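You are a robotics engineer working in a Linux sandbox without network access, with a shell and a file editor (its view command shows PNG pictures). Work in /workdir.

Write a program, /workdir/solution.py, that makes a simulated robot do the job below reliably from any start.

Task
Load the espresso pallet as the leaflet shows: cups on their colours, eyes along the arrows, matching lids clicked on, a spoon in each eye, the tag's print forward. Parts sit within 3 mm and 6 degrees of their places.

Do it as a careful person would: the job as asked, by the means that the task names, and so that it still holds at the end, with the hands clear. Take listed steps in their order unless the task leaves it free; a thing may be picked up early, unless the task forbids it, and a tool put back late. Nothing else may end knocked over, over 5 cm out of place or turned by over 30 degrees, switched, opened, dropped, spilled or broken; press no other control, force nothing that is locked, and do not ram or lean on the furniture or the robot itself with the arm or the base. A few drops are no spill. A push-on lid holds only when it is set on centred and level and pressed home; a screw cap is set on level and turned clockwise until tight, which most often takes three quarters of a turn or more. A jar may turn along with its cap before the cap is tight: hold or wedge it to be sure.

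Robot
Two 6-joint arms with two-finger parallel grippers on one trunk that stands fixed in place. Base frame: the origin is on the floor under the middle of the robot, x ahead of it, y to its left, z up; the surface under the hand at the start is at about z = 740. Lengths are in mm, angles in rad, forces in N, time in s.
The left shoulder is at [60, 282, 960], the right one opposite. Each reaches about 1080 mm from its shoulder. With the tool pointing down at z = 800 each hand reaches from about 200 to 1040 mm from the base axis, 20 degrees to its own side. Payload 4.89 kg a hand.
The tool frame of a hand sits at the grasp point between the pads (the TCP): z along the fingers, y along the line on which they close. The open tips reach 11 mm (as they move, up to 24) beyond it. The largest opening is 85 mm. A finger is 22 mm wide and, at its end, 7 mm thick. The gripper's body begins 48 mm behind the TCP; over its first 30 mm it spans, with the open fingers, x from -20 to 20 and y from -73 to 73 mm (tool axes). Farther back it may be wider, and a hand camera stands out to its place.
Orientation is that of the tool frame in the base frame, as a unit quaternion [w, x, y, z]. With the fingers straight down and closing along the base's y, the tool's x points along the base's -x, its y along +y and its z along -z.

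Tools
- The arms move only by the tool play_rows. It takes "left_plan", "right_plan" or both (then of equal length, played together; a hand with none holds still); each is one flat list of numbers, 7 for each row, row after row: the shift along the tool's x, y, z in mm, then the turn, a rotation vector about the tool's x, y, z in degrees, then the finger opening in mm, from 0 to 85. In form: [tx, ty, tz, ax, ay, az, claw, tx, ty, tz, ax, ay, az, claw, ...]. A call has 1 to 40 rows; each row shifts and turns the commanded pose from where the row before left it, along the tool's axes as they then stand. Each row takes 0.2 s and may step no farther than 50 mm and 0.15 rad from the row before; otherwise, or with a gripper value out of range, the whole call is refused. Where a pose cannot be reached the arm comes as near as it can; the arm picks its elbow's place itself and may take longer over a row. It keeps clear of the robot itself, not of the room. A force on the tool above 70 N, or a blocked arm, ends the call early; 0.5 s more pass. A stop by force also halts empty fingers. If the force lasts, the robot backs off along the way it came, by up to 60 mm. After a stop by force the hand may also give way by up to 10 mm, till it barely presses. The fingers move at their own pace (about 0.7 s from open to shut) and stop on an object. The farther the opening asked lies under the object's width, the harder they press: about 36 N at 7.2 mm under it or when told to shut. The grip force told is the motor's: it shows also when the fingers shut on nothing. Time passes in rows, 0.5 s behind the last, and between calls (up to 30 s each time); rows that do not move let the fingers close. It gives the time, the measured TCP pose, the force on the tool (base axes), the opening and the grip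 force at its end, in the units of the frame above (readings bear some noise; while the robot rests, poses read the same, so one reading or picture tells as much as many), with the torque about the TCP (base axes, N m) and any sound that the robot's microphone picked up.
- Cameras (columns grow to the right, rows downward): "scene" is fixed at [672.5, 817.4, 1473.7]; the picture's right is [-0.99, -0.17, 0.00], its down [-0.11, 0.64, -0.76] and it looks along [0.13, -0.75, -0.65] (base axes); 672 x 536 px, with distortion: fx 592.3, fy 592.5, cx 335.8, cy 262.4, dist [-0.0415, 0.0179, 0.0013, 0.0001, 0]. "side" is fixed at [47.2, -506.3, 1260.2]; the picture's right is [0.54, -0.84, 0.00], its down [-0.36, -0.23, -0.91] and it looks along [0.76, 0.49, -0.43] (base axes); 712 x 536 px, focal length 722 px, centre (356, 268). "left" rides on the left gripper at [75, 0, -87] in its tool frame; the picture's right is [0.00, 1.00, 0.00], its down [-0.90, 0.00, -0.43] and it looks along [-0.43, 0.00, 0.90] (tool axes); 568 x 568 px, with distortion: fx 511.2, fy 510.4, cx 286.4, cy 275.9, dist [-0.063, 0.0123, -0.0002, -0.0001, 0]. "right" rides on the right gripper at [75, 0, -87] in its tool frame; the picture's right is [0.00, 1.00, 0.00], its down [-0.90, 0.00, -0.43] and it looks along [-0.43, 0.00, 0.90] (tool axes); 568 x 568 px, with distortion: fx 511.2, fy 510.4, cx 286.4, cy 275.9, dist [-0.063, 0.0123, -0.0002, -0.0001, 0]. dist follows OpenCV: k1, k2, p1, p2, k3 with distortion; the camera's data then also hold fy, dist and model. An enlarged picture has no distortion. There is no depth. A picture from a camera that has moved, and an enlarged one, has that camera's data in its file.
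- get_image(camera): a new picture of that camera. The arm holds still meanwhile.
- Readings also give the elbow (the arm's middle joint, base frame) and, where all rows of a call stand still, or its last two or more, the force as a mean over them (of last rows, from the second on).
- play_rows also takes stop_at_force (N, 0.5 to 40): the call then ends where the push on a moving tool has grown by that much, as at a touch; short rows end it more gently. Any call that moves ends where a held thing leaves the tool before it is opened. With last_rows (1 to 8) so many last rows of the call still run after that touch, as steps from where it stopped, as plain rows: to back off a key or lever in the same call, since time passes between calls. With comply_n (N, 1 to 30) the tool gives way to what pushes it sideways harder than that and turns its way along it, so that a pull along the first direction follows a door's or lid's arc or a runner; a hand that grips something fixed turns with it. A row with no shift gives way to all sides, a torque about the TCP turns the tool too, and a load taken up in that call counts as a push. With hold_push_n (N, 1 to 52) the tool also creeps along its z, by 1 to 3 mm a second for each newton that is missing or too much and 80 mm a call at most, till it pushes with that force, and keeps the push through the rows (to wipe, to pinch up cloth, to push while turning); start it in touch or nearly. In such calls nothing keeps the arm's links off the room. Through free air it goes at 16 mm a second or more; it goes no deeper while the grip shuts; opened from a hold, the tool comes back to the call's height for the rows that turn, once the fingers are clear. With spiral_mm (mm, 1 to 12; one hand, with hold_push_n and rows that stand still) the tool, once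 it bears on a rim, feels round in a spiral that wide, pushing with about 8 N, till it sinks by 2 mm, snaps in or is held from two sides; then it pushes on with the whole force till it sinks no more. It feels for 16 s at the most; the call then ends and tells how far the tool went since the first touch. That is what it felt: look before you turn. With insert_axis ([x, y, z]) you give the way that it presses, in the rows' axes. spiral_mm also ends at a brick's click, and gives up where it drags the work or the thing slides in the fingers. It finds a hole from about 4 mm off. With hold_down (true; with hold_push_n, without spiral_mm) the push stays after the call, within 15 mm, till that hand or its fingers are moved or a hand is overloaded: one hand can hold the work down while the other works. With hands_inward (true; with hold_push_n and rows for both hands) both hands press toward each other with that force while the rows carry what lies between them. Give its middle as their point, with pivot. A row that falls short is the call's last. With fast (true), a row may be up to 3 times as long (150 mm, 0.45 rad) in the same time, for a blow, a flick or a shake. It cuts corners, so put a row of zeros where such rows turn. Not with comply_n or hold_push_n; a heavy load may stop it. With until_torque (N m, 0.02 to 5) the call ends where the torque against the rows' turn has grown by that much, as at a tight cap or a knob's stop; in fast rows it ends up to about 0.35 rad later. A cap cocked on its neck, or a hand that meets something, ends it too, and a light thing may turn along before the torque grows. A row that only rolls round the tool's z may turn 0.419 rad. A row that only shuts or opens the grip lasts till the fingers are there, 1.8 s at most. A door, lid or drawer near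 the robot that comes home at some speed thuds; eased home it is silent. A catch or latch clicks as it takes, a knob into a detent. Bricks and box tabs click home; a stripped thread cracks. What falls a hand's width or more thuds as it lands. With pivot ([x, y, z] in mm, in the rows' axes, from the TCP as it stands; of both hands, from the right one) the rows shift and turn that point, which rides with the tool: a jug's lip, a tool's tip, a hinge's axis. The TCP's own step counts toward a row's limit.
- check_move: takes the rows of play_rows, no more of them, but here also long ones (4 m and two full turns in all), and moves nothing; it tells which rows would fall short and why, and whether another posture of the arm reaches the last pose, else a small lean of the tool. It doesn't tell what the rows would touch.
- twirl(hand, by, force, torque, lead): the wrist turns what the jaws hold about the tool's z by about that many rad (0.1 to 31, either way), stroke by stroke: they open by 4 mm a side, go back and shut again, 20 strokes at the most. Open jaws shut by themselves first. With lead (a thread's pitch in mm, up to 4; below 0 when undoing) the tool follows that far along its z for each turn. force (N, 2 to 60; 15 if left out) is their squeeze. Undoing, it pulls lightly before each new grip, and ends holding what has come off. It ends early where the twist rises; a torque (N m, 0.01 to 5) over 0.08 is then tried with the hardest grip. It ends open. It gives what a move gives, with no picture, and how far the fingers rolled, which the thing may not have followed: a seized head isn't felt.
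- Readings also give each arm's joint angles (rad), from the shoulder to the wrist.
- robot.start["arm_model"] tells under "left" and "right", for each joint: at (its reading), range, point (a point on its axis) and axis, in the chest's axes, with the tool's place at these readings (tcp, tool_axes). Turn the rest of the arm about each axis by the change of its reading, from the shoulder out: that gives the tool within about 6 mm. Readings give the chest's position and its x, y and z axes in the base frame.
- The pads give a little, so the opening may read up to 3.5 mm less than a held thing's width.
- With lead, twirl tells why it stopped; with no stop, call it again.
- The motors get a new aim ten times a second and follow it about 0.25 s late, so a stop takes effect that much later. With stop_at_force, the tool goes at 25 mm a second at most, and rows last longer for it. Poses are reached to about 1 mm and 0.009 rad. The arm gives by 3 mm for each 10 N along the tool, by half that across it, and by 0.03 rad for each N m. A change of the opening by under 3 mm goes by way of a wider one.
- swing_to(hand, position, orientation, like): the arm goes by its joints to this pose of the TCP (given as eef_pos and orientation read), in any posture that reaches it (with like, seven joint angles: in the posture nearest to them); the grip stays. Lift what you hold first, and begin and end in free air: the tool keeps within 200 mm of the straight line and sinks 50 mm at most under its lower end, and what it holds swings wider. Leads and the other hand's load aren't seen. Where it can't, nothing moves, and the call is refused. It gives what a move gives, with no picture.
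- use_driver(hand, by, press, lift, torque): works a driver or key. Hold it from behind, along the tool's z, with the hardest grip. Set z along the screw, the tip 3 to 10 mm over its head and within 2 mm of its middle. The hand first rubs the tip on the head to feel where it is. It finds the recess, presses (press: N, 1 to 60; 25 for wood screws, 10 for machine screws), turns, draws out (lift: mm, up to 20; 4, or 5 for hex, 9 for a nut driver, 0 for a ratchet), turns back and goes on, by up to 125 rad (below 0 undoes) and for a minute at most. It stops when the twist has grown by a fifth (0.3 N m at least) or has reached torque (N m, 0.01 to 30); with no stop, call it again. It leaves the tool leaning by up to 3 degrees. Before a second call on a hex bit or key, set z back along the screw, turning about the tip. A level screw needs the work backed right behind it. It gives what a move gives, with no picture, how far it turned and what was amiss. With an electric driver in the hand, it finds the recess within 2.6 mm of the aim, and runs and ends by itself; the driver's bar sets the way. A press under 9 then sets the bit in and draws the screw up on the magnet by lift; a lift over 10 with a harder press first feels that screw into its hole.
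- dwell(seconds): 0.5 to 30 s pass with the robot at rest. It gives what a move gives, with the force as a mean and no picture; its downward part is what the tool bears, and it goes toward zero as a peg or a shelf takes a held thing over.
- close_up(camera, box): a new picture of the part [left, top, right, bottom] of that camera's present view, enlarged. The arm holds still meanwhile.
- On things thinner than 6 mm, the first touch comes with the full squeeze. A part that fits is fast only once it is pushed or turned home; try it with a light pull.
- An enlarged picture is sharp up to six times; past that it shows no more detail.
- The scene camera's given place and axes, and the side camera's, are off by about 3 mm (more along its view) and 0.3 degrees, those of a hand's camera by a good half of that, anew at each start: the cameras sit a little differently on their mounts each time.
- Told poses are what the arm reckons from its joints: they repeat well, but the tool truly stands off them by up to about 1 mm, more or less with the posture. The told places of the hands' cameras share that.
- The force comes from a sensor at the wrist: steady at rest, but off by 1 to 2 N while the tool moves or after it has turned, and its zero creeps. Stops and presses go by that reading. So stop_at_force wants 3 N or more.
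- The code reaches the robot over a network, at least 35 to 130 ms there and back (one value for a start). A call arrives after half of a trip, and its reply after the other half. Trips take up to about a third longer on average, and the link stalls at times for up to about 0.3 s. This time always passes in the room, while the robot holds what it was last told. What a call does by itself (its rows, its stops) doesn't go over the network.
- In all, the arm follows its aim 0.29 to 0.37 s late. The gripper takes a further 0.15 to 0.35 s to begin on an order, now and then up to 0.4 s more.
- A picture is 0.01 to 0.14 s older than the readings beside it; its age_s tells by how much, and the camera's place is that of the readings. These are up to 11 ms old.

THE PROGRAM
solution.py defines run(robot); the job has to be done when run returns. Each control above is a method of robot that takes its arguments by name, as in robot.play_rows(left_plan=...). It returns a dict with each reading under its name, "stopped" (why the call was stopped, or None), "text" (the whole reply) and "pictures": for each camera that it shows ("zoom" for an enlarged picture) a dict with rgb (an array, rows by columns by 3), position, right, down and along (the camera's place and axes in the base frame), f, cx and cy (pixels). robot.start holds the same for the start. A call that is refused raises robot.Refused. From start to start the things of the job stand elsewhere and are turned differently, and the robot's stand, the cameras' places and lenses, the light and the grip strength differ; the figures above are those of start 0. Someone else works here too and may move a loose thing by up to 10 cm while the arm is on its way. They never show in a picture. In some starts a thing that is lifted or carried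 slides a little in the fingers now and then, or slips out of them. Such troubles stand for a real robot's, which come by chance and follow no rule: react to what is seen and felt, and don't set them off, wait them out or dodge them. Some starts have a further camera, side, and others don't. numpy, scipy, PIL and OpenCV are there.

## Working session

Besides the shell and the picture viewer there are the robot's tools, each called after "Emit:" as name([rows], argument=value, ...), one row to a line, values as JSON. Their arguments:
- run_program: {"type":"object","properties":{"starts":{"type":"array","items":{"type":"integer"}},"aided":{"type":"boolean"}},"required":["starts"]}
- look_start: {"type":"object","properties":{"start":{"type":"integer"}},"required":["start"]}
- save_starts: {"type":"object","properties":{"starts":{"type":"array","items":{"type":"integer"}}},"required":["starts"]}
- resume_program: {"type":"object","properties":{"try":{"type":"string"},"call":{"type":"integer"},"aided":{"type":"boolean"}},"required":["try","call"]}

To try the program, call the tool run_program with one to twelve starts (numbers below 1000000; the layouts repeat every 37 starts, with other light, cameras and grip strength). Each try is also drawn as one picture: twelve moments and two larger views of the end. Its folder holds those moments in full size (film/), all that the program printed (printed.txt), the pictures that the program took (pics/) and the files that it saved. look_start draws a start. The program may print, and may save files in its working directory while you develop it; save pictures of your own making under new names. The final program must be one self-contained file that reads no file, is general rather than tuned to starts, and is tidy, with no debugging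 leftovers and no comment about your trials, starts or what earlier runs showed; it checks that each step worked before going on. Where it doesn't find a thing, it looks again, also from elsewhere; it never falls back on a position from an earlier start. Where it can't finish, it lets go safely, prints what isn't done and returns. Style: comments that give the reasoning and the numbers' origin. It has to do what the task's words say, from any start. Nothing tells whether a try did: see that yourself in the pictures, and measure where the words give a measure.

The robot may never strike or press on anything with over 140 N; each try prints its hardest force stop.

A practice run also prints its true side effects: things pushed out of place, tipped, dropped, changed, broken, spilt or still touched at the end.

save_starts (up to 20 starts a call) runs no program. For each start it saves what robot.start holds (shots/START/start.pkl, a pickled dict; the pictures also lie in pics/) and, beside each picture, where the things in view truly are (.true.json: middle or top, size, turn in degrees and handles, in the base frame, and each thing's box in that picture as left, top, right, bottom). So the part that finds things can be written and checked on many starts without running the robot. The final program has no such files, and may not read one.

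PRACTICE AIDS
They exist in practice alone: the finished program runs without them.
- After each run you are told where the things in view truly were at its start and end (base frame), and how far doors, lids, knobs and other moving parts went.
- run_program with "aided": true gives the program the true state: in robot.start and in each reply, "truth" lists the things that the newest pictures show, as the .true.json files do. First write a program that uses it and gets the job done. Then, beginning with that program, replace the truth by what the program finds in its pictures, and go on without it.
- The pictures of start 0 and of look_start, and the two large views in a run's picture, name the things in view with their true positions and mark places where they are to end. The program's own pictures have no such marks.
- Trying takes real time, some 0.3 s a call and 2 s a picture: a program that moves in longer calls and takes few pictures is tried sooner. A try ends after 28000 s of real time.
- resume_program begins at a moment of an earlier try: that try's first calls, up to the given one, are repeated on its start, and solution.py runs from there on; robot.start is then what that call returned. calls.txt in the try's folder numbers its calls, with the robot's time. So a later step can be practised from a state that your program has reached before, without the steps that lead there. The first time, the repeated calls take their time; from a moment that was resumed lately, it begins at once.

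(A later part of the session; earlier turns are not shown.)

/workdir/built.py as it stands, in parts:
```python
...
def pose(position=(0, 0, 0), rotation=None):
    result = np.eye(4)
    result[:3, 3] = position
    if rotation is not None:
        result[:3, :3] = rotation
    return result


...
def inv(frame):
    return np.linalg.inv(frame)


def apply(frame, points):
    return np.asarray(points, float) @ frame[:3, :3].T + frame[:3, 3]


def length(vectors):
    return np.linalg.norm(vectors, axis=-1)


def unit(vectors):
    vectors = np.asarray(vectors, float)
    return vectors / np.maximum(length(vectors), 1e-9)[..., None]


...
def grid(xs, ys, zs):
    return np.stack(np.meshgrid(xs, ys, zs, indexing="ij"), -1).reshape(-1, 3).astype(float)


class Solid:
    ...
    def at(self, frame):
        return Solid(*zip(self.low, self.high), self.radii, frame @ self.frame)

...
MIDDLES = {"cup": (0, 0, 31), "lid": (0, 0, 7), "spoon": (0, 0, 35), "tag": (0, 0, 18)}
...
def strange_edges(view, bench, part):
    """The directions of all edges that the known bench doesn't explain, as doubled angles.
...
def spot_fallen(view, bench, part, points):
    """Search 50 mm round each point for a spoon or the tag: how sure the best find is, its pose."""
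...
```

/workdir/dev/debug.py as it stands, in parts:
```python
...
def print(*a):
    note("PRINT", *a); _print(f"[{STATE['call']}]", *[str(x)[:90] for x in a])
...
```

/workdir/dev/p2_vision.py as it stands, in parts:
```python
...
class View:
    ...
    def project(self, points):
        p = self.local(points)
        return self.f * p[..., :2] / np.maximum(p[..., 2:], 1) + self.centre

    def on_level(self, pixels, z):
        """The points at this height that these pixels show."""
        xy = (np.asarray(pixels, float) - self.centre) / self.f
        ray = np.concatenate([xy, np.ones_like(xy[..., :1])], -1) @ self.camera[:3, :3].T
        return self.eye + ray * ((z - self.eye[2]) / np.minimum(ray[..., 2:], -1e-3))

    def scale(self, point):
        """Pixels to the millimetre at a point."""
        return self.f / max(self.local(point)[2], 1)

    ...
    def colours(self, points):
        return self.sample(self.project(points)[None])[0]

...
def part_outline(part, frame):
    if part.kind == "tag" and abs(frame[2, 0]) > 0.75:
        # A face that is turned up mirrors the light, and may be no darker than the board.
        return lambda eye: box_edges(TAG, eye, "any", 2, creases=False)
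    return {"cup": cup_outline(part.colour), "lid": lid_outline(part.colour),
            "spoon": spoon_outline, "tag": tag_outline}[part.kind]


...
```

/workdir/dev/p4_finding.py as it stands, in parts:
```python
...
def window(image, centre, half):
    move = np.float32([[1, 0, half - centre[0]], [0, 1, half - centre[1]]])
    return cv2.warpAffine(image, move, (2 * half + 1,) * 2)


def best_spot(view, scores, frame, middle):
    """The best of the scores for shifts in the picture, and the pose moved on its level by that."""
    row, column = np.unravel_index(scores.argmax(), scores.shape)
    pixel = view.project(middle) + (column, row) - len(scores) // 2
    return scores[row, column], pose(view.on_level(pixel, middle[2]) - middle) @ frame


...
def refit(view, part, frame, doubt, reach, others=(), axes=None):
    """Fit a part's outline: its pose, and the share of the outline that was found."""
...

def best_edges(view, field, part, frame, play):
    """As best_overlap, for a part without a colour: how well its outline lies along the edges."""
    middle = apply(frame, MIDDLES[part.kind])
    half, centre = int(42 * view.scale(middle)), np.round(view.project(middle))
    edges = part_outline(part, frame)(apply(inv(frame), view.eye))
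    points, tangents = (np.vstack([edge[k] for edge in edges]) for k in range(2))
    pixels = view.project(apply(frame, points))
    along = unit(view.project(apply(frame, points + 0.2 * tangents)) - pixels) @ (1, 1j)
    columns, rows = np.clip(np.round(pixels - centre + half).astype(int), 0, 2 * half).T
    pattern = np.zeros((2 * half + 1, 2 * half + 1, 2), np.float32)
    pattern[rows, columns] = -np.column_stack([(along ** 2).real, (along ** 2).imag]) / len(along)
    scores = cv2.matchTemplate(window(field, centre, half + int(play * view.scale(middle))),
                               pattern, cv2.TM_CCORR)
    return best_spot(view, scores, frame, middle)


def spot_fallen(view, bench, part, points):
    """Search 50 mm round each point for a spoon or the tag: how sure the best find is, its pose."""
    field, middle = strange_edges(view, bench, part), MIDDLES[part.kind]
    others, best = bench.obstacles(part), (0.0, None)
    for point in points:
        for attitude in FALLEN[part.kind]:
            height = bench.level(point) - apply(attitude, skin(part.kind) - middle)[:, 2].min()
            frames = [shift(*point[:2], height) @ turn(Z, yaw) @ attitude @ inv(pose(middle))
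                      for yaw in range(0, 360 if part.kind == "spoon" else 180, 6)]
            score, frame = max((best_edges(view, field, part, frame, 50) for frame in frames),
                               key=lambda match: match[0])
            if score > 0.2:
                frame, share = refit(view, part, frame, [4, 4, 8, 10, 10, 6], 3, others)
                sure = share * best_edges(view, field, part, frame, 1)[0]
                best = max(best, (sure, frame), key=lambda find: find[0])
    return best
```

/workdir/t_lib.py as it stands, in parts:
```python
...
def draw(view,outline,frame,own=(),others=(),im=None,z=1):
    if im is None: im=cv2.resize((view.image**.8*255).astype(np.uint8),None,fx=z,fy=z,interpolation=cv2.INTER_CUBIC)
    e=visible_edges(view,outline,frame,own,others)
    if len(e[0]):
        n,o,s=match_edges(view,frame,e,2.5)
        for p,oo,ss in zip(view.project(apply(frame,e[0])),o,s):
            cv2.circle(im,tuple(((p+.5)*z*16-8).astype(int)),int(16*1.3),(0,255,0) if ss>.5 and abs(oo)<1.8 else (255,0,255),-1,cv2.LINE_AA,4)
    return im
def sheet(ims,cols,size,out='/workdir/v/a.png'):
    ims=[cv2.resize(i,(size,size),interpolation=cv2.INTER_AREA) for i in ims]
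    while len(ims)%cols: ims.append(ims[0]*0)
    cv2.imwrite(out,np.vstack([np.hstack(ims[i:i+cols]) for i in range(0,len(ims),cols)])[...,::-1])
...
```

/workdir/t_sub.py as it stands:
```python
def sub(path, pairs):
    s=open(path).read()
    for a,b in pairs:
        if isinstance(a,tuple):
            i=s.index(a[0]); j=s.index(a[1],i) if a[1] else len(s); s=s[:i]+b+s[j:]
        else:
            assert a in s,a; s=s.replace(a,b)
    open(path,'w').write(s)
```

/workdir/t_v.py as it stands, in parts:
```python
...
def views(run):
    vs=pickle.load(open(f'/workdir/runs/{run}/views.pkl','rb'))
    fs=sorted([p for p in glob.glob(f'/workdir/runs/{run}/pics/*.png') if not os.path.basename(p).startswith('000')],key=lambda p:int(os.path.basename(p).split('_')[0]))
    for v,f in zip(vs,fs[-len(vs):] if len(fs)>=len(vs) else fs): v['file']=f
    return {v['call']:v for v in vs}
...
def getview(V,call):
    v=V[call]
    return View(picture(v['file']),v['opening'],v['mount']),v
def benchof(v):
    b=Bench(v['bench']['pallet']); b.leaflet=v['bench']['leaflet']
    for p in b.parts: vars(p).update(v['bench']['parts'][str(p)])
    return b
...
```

View /workdir/v/a.png

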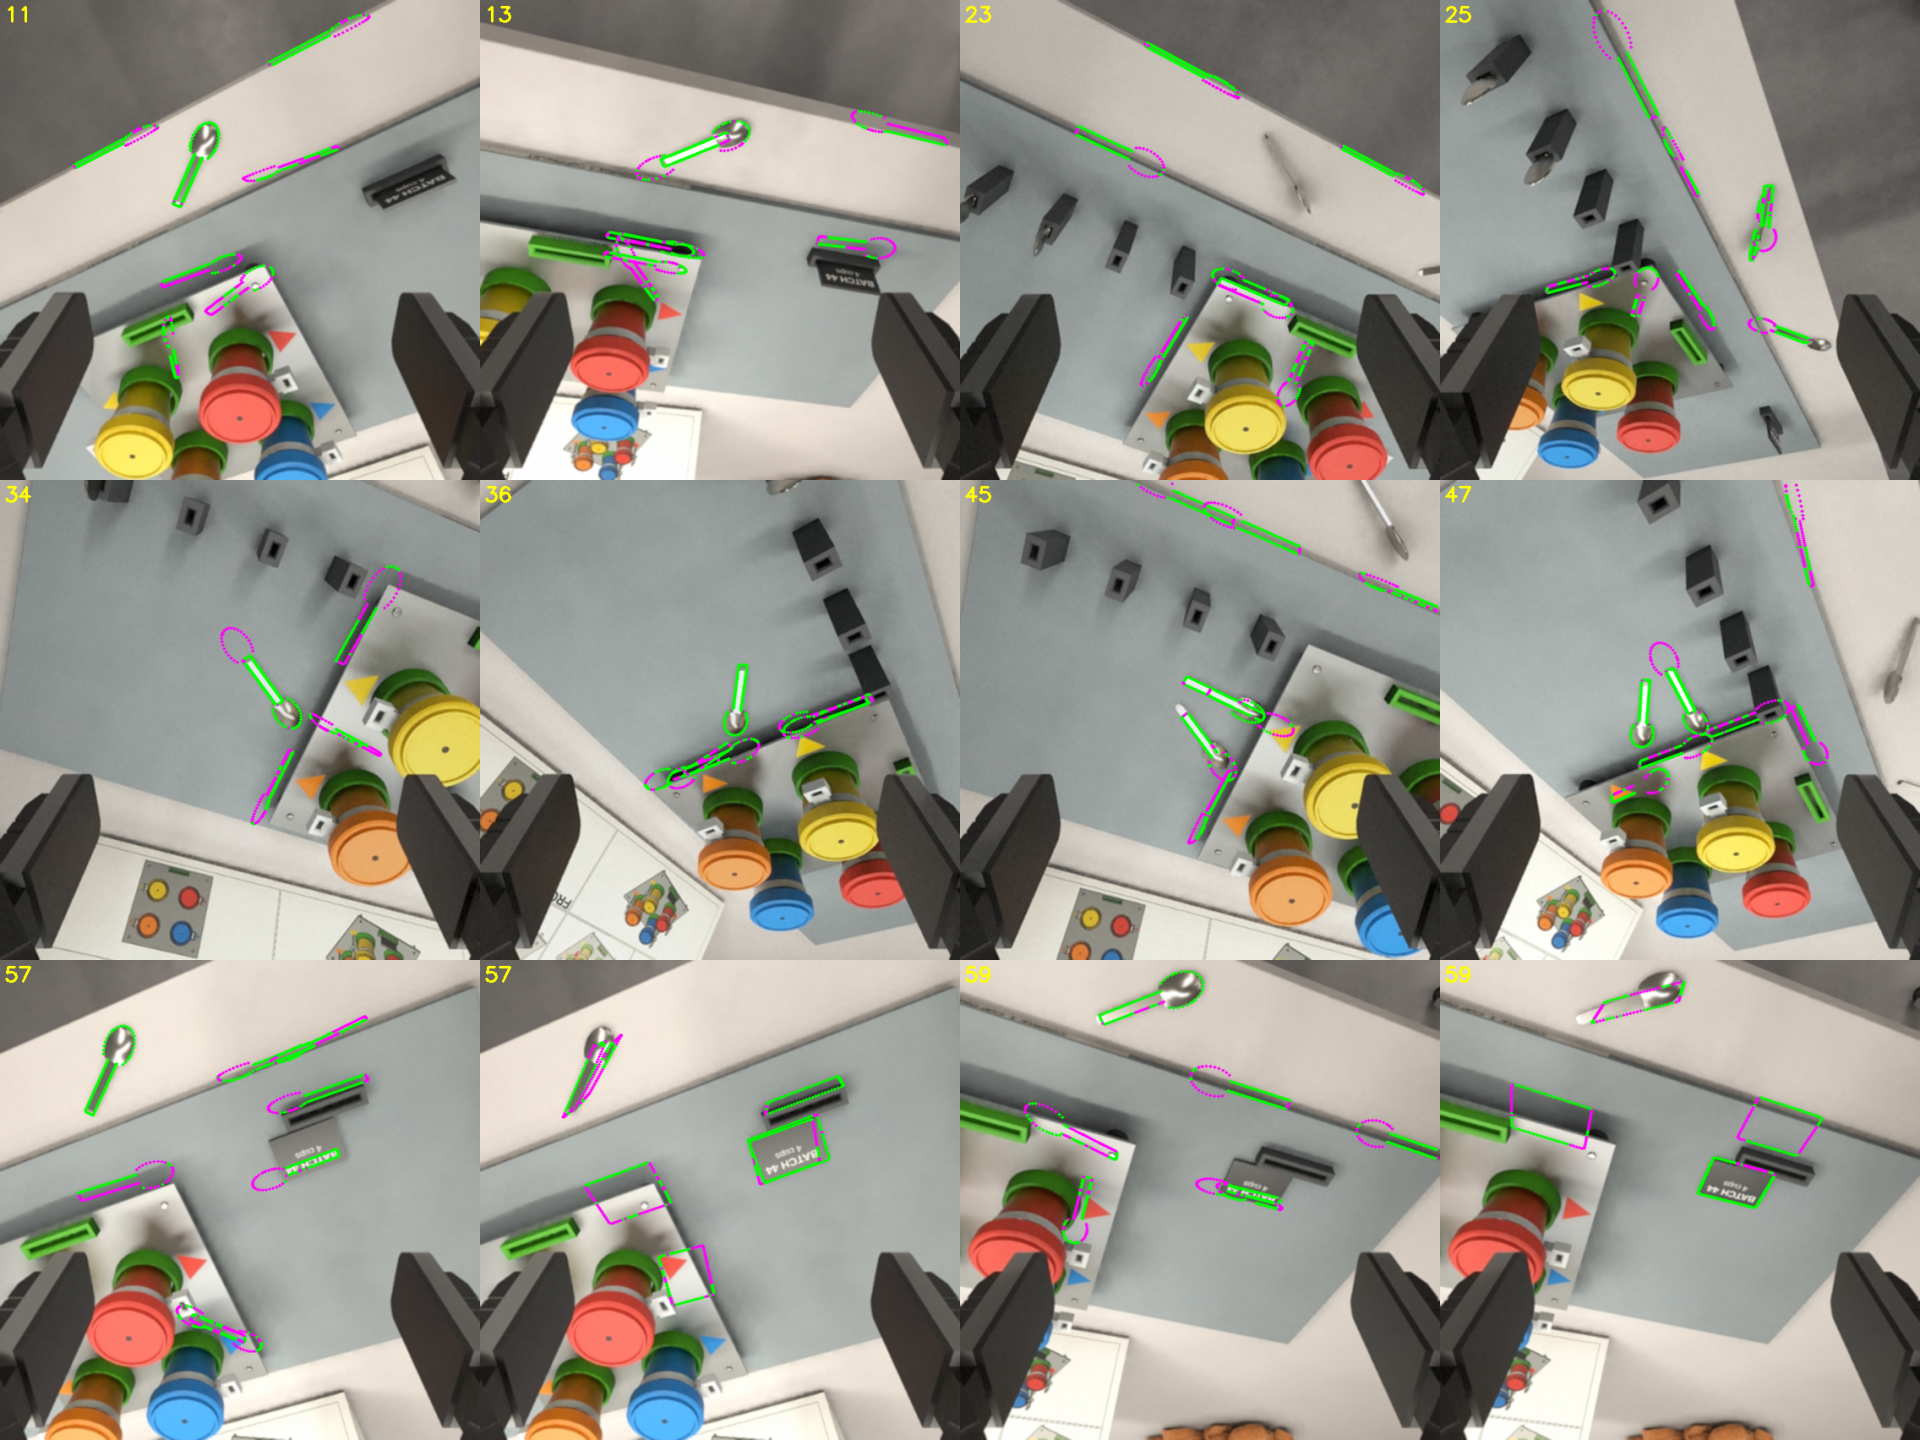

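```bash
cd /workdir && python - <<'E'
from t_sub import sub
sub('dev/p4_finding.py',[
(('''def best_edges(view''','''def spot_fallen'''),'''def best_edges(view, field, part, frame, play):
    """As best_overlap, for a part without a colour: how well its outline lies along the edges.

    An edge that runs on past the part's ends is a shadow's or the table's, and counts against.
    """
    middle = apply(frame, MIDDLES[part.kind])
    half, centre = int(105 * view.scale(middle)), np.round(view.project(middle))
    edges = part_outline(part, frame)(apply(inv(frame), view.eye))
    points, tangents = (np.vstack([edge[k] for edge in edges]) for k in range(2))
    pattern = np.zeros((2 * half + 1, 2 * half + 1, 2), np.float32)
    for step, weight in ((0, 1), (-62, -0.5), (62, -0.5)):
        placed = frame @ pose(step * (Z if part.kind == "spoon" else Y))
        pixels = view.project(apply(placed, points))
        along = unit(view.project(apply(placed, points + 0.2 * tangents)) - pixels) @ (1, 1j)
        doubled = -weight * along ** 2 / len(along)
        columns, rows = np.clip(np.round(pixels - centre + half).astype(int), 0, 2 * half).T
        np.add.at(pattern, (rows, columns), np.column_stack([doubled.real, doubled.imag]))
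    scores = cv2.matchTemplate(window(field, centre, half + int(play * view.scale(middle))),
                               pattern, cv2.TM_CCORR)
    return best_spot(view, scores, frame, middle)


'''),
("            if score > 0.2:\n                frame, share = refit(view, part, frame, [4, 4, 8","            if score > 0.15:\n                frame, share = refit(view, part, frame, [4, 4, 8")])
E
export OMP_NUM_THREADS=1 OPENBLAS_NUM_THREADS=1; python t_lib.py; (python t_fall.py 014_start38 > o1.txt &  python t_fall.py 012_start48 015_start45 > o2.txt; wait); cat o1.txt o2.txt
```

```text
014_start38 10 spoon 1 0.56 0.41! 0.21! 0.16! 0.14! 0.12! 0.11! 0.08! 0.08! 15.1
014_start38 12 spoon 1 0.28 0.28 0.14! 0.12! 0.11! 0.10! 0.08! 0.08! 0.05! 15.3
014_start38 21 spoon 2 0.43 0.38 0.37 0.35! 0.28! 0.17! 0.14! 0.13! 0.05! 14.7
014_start38 23 spoon 2 0.54 0.53 0.51 0.32! 0.20! 0.14! 0.08! 0.07! 0.07! 13.9
014_start38 32 spoon 2 0.62 0.62 0.37! 0.13! 0.12! 0.07! 0.03! 14.3
014_start38 34 spoon 2 0.64 0.60 0.39! 0.26! 0.18! 0.14! 0.13! 0.11! 14.5
014_start38 43 spoon 4 0.68 0.54 0.43 0.22! 0.21! 0.12! 0.10! 14.1
014_start38 45 spoon 4 0.67 0.67 0.36! 0.23! 0.22! 0.19! 0.17! 0.14! 13.9
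014_start38 55 spoon 0 0.44! 0.33! 0.22! 0.20! 0.18! 0.17! 0.14! 0.14! 0.09! 13.7
014_start38 55 tag 1 0.82 0.20! 0.15! 0.13! 0.13! 0.10! 0.09! 0.04! 0.02! 7.1
014_start38 57 spoon 1 0.25! 0.24! 0.13! 0.12! 0.11! 0.11! 0.10! 0.09! 0.07! 13.3
014_start38 57 tag 1 0.86 0.86 0.18! 0.13! 0.11! 0.11! 0.10! 0.07! 0.02! 7.1
012_start48 11 spoon 1 0.78 0.76 0.35! 0.30! 0.30! 0.24! 0.24! 0.23! 14.2
012_start48 13 spoon 1 0.71 0.39! 0.18! 0.18! 0.17! 0.16! 0.14! 0.14! 14.3
012_start48 23 spoon 1 0.33! 0.22! 0.22! 0.21! 0.20! 0.19! 0.19! 0.16! 0.03! 14.4
012_start48 25 spoon 2 0.68 0.32! 0.30! 0.28! 0.27! 0.23! 0.14! 0.13! 0.08! 13.7
012_start48 34 spoon 1 0.88 0.37! 0.18! 0.17! 0.09! 0.06! 13.9
012_start48 36 spoon 1 0.76 0.35! 0.29! 0.24! 0.23! 0.22! 0.16! 0.06! 14.2
012_start48 45 spoon 3 0.80 0.52! 0.21! 0.20! 0.15! 0.14! 0.12! 14.3
012_start48 47 spoon 3 0.79 0.75 0.47! 0.34! 0.28! 0.20! 0.15! 0.08! 13.8
012_start48 57 spoon 1 0.85 0.24! 0.23! 0.18! 0.17! 0.16! 0.16! 0.13! 13.6
012_start48 57 tag 1 0.50 0.31! 0.31 0.23! 0.11! 0.10! 0.10! 0.09! 0.01! 6.9
012_start48 59 spoon 1 0.58 0.31! 0.24! 0.22! 0.21! 0.15! 0.15! 0.03! 12.7
012_start48 59 tag 1 0.70 0.70 0.18! 0.14! 0.14! 0.13! 0.04! 0.01! 6.5
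015_start45 11 spoon 1 0.66 0.55! 0.32! 0.30! 0.17! 0.16! 0.13! 0.06! 13.0
015_start45 13 spoon 1 0.49 0.31! 0.19! 0.16! 0.14! 0.11! 0.08! 0.08! 12.3
015_start45 22 spoon 2 0.46 0.30! 0.21! 0.17! 0.16! 0.08! 0.08! 0.07! 0.04! 12.4
015_start45 24 spoon 1 0.58 0.43 0.18! 0.16! 0.14! 0.10! 0.09! 0.08! 0.04! 10.7
015_start45 34 spoon 1 0.68 0.68 0.32! 0.13! 0.12! 11.0
015_start45 36 spoon 2 0.59 0.59 0.24! 0.23! 0.23! 0.18! 0.08! 0.01! 11.2
015_start45 45 spoon 3 0.58 0.56 0.37 0.25! 0.24! 0.18! 0.15! 0.09! 12.0
015_start45 47 spoon 3 0.56 0.36! 0.22! 0.21! 0.18! 0.17! 0.13! 0.07! 0.05! 11.7
015_start45 57 spoon 4 0.62 0.62 0.53 0.37 0.31! 0.26! 0.22! 0.18! 0.13! 12.4
015_start45 57 tag 1 0.36 0.34! 0.29! 0.23! 0.22! 0.12! 0.10! 0.09! 0.05! 6.4
015_start45 59 spoon 4 0.57! 0.51 0.44 0.43 0.30! 0.26! 0.14! 0.12! 0.06! 12.0
015_start45 59 tag 1 0.47 0.42! 0.20! 0.17! 0.16! 0.13! 0.13! 0.10! 0.01! 5.9
```

```bash
cd /workdir && cat > t_fall2.py <<'E'
from t_v import *
ims=[]
for run,c,kind in [('012_start48',23,'spoon'),('012_start48',11,'spoon'),('014_start38',55,'spoon'),('014_start38',12,'spoon'),('015_start45',59,'spoon'),('015_start45',57,'tag')]:
    V=views(run); view,v=getview(V,c); b=benchof(v); part=b.spoons[0] if kind=='spoon' else b.tag
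    centre=view.on_level(view.centre,748); im=None
    fs=sorted([spot_fallen(view,b,part,[p]) for p in centre+grid([-95,0,95],[-95,0,95],[0])],key=lambda x:-x[0])[:4]
    im=cv2.resize((view.image**.8*255).astype(np.uint8),None,fx=2,fy=2,interpolation=cv2.INTER_CUBIC)
    F=strange_edges(view,b,part); m=cv2.resize(length(F),None,fx=2,fy=2)
    im[...,0]=np.clip(im[...,0]+150*m,0,255)
    for s,f in fs:
        im=draw(view,part_outline(part,f),f,im=im,z=2); cv2.putText(im,'%.2f'%s,tuple((view.project(f[:3,3])*2).astype(int)),0,1,(255,255,0),2)
    ims.append(im)
sheet(ims,3,660)
E
export OMP_NUM_THREADS=1 OPENBLAS_NUM_THREADS=1; python t_fall2.py
```

```text
(no output)
```

View /workdir/v/a.png

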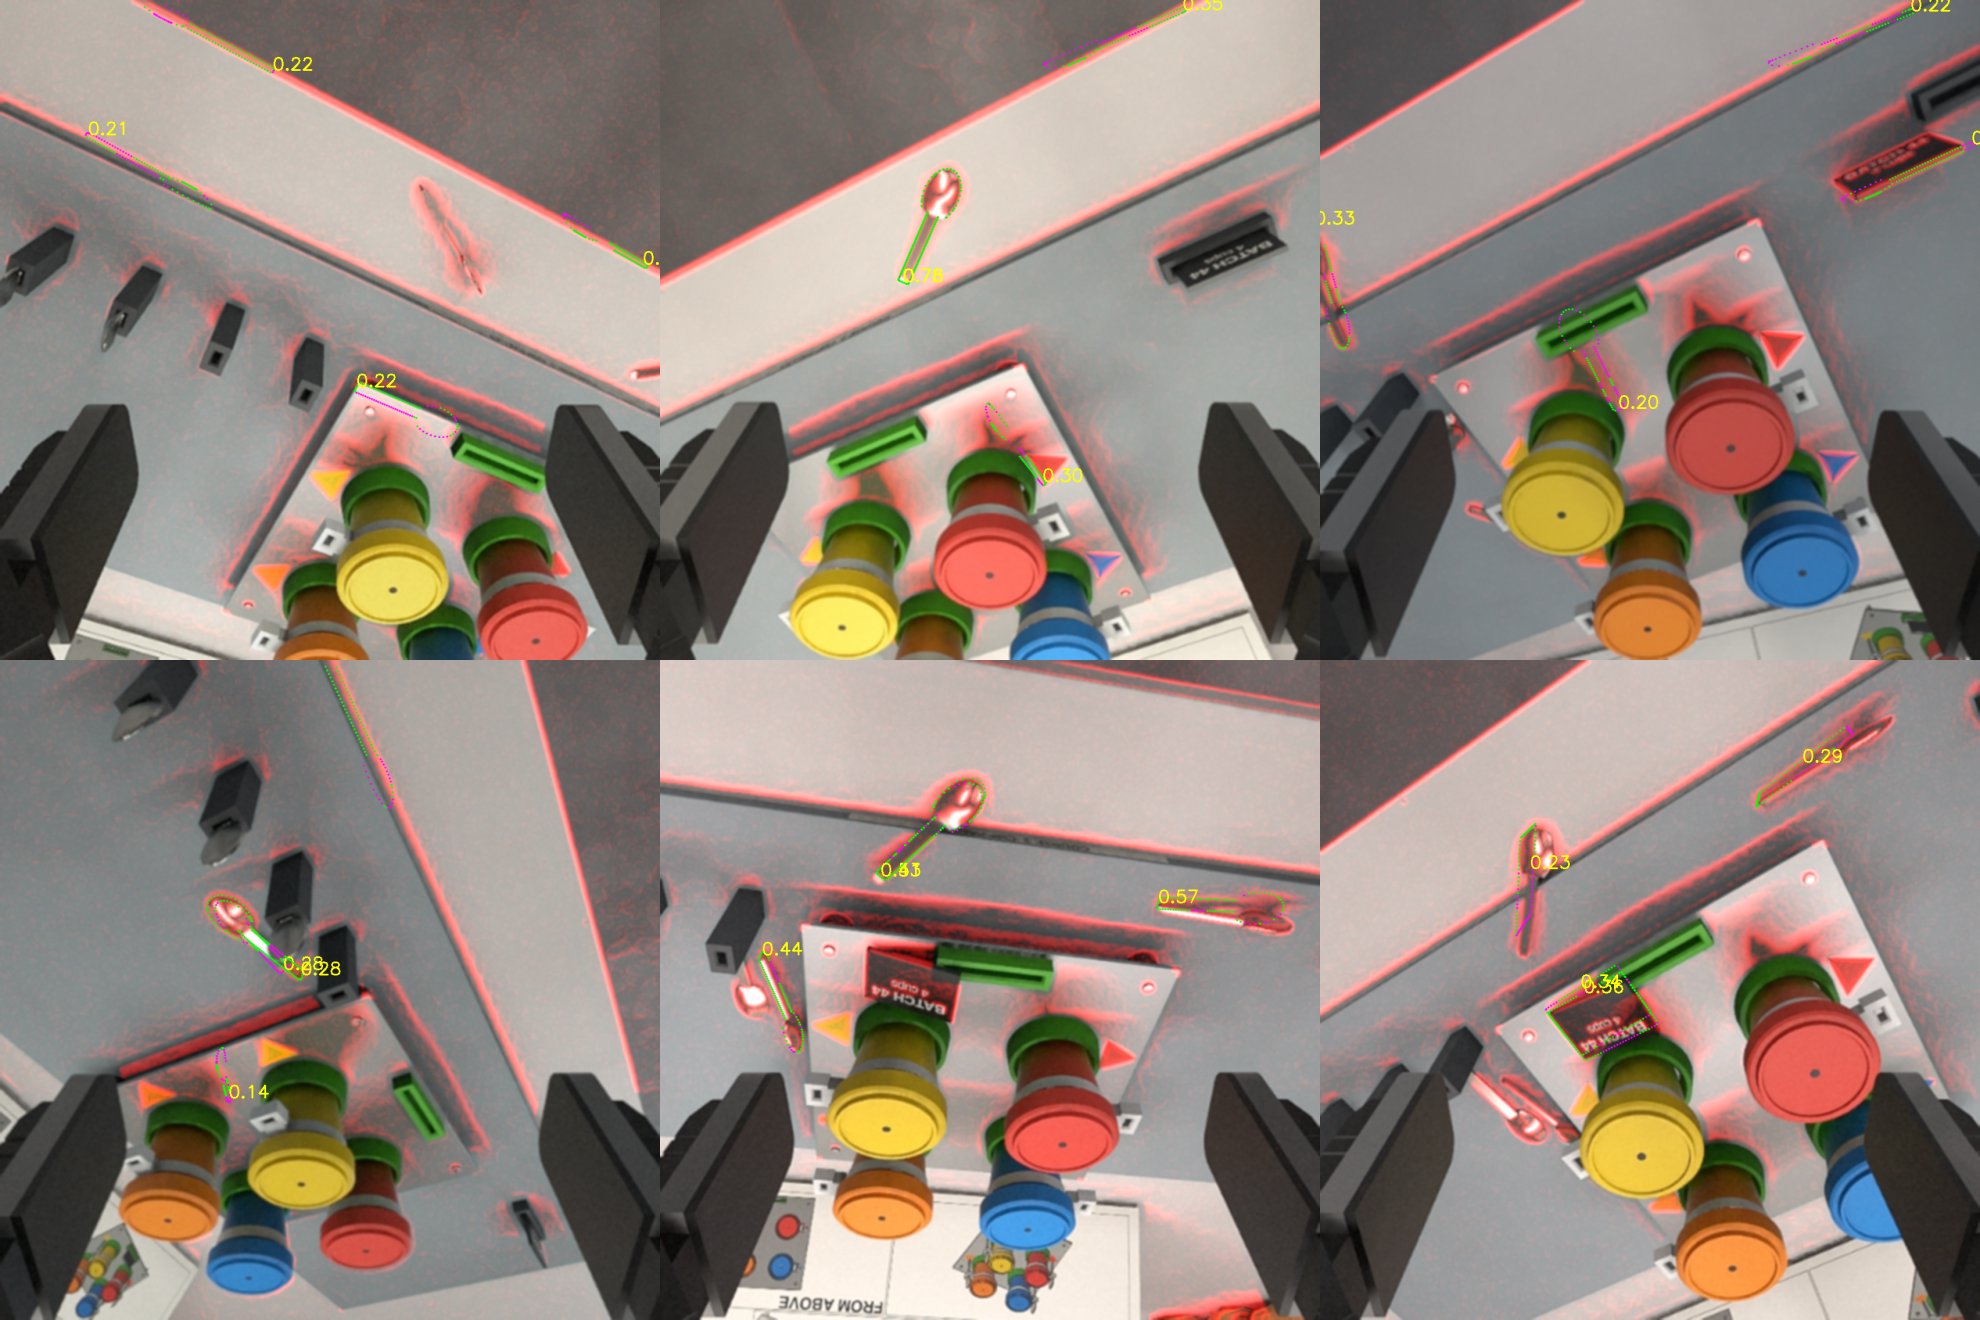

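```bash
cd /workdir && python - <<'E'
from t_v import *
for run,c in (('012_start48',11),('014_start38',21),('015_start45',22)):
    V=views(run); view,v=getview(V,c); b=benchof(v)
    y=apply(inv(b.pallet),view.on_level(view.centre,740))[1]
    xs=np.arange(-260,-190,1.); col=view.colours(apply(b.pallet,grid(xs,[y],[-28]))).mean(1)
    print(run,xs[np.abs(np.diff(col)).argmax()], b.pallet[:2,3])
E
grep -h "claw 0.0" runs/010_start54/log.txt | grep -o "w [0-9.-]* " | sort | uniq -c | sort -k3 -n | head -12; grep -h -B1 -A3 "PRINT" runs/010_start54/log.txt | cut -c1-220 | head -14
```

```text
012_start48 -200.0 [814.   15.7]
014_start38 -231.0 [865.4  14.8]
015_start45 -231.0 [814.4  14.5]
     98 w 0.0 
     29 w 4.8 
      1 w 10 
      9 w 49.9 
     18 w 52.4 
      2 w 52.8 
      9 w 60.1 
     27 w 60.5 
[ 97 185.6] track red cup True [1083.   423.4  740. ] h-18.5 T0.0  share 0.14 | err [15.5 -7.5 -0. ] yaw -157.5 trueT 0 misfit 
[ 97 185.6] PRINT red cup: it lies otherwise than it seemed
[ 98 188.9]    play l 3 claw 72.0  -> [1060.6  350.8  903.4] Tq [-14.  45.   3.] w 71.9 F [ 2.6 -0.2  1.8]  
[ 99 191.4]    play l 7 claw 85.0  -> [1030.8  424.7  886.6] Tq [-9. 51.  4.] w 85.1 F [ 3.1 -0.3  1.8]  
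[100 191.4] track red cup True [1082.9  422.8  740. ] h139.3 T0.0 eye share 0.79 | err [ 0.   0.7 -0. ] yaw 0.3 trueT 0 misfit 
--
[192 358.7]    play l 3 claw 0.0  -> [ 715.6 -115.9  878. ] Tq [ 3.  3. -3.] w 0.0 F [ 0.2 -0.2 -0.6]  
[192 358.7] PRINT red spoon: it slipped out as it was lifted
[193 359.9]    play l 1 claw 20.0  -> [ 715.5 -115.8  878.3] Tq [ 2.  2. -2.] w 20.0 F [ 0.1 -0.2 -0.5]  
[193 359.9] PLAN red spoon left final [779.5 148.  791. ] h180.0 T0.0 lean 5/5 cost 0.0
[194 361.1]    play l 2 claw 20.0  -> [ 716.5 -115.1  879.7] Tq [ 4.  2. -2.] w 20.0 F [ 0.1 -0.1 -0.4]  
--
[220 406.2]    play r 12 claw 0.0  -> [838.9 -62.9 931.6] Tq [-5.  6. -3.] w 0.0 F [ 0.5  0.5 -0.5] stopped in row 10 (right hand): the held thing left the tool; the commanded pose is now the measured one HEARD thud
[220 406.2] PRINT orange spoon: stopped in row 10 (right hand): the held thing left the tool; the commanded pose is now the measured one
```

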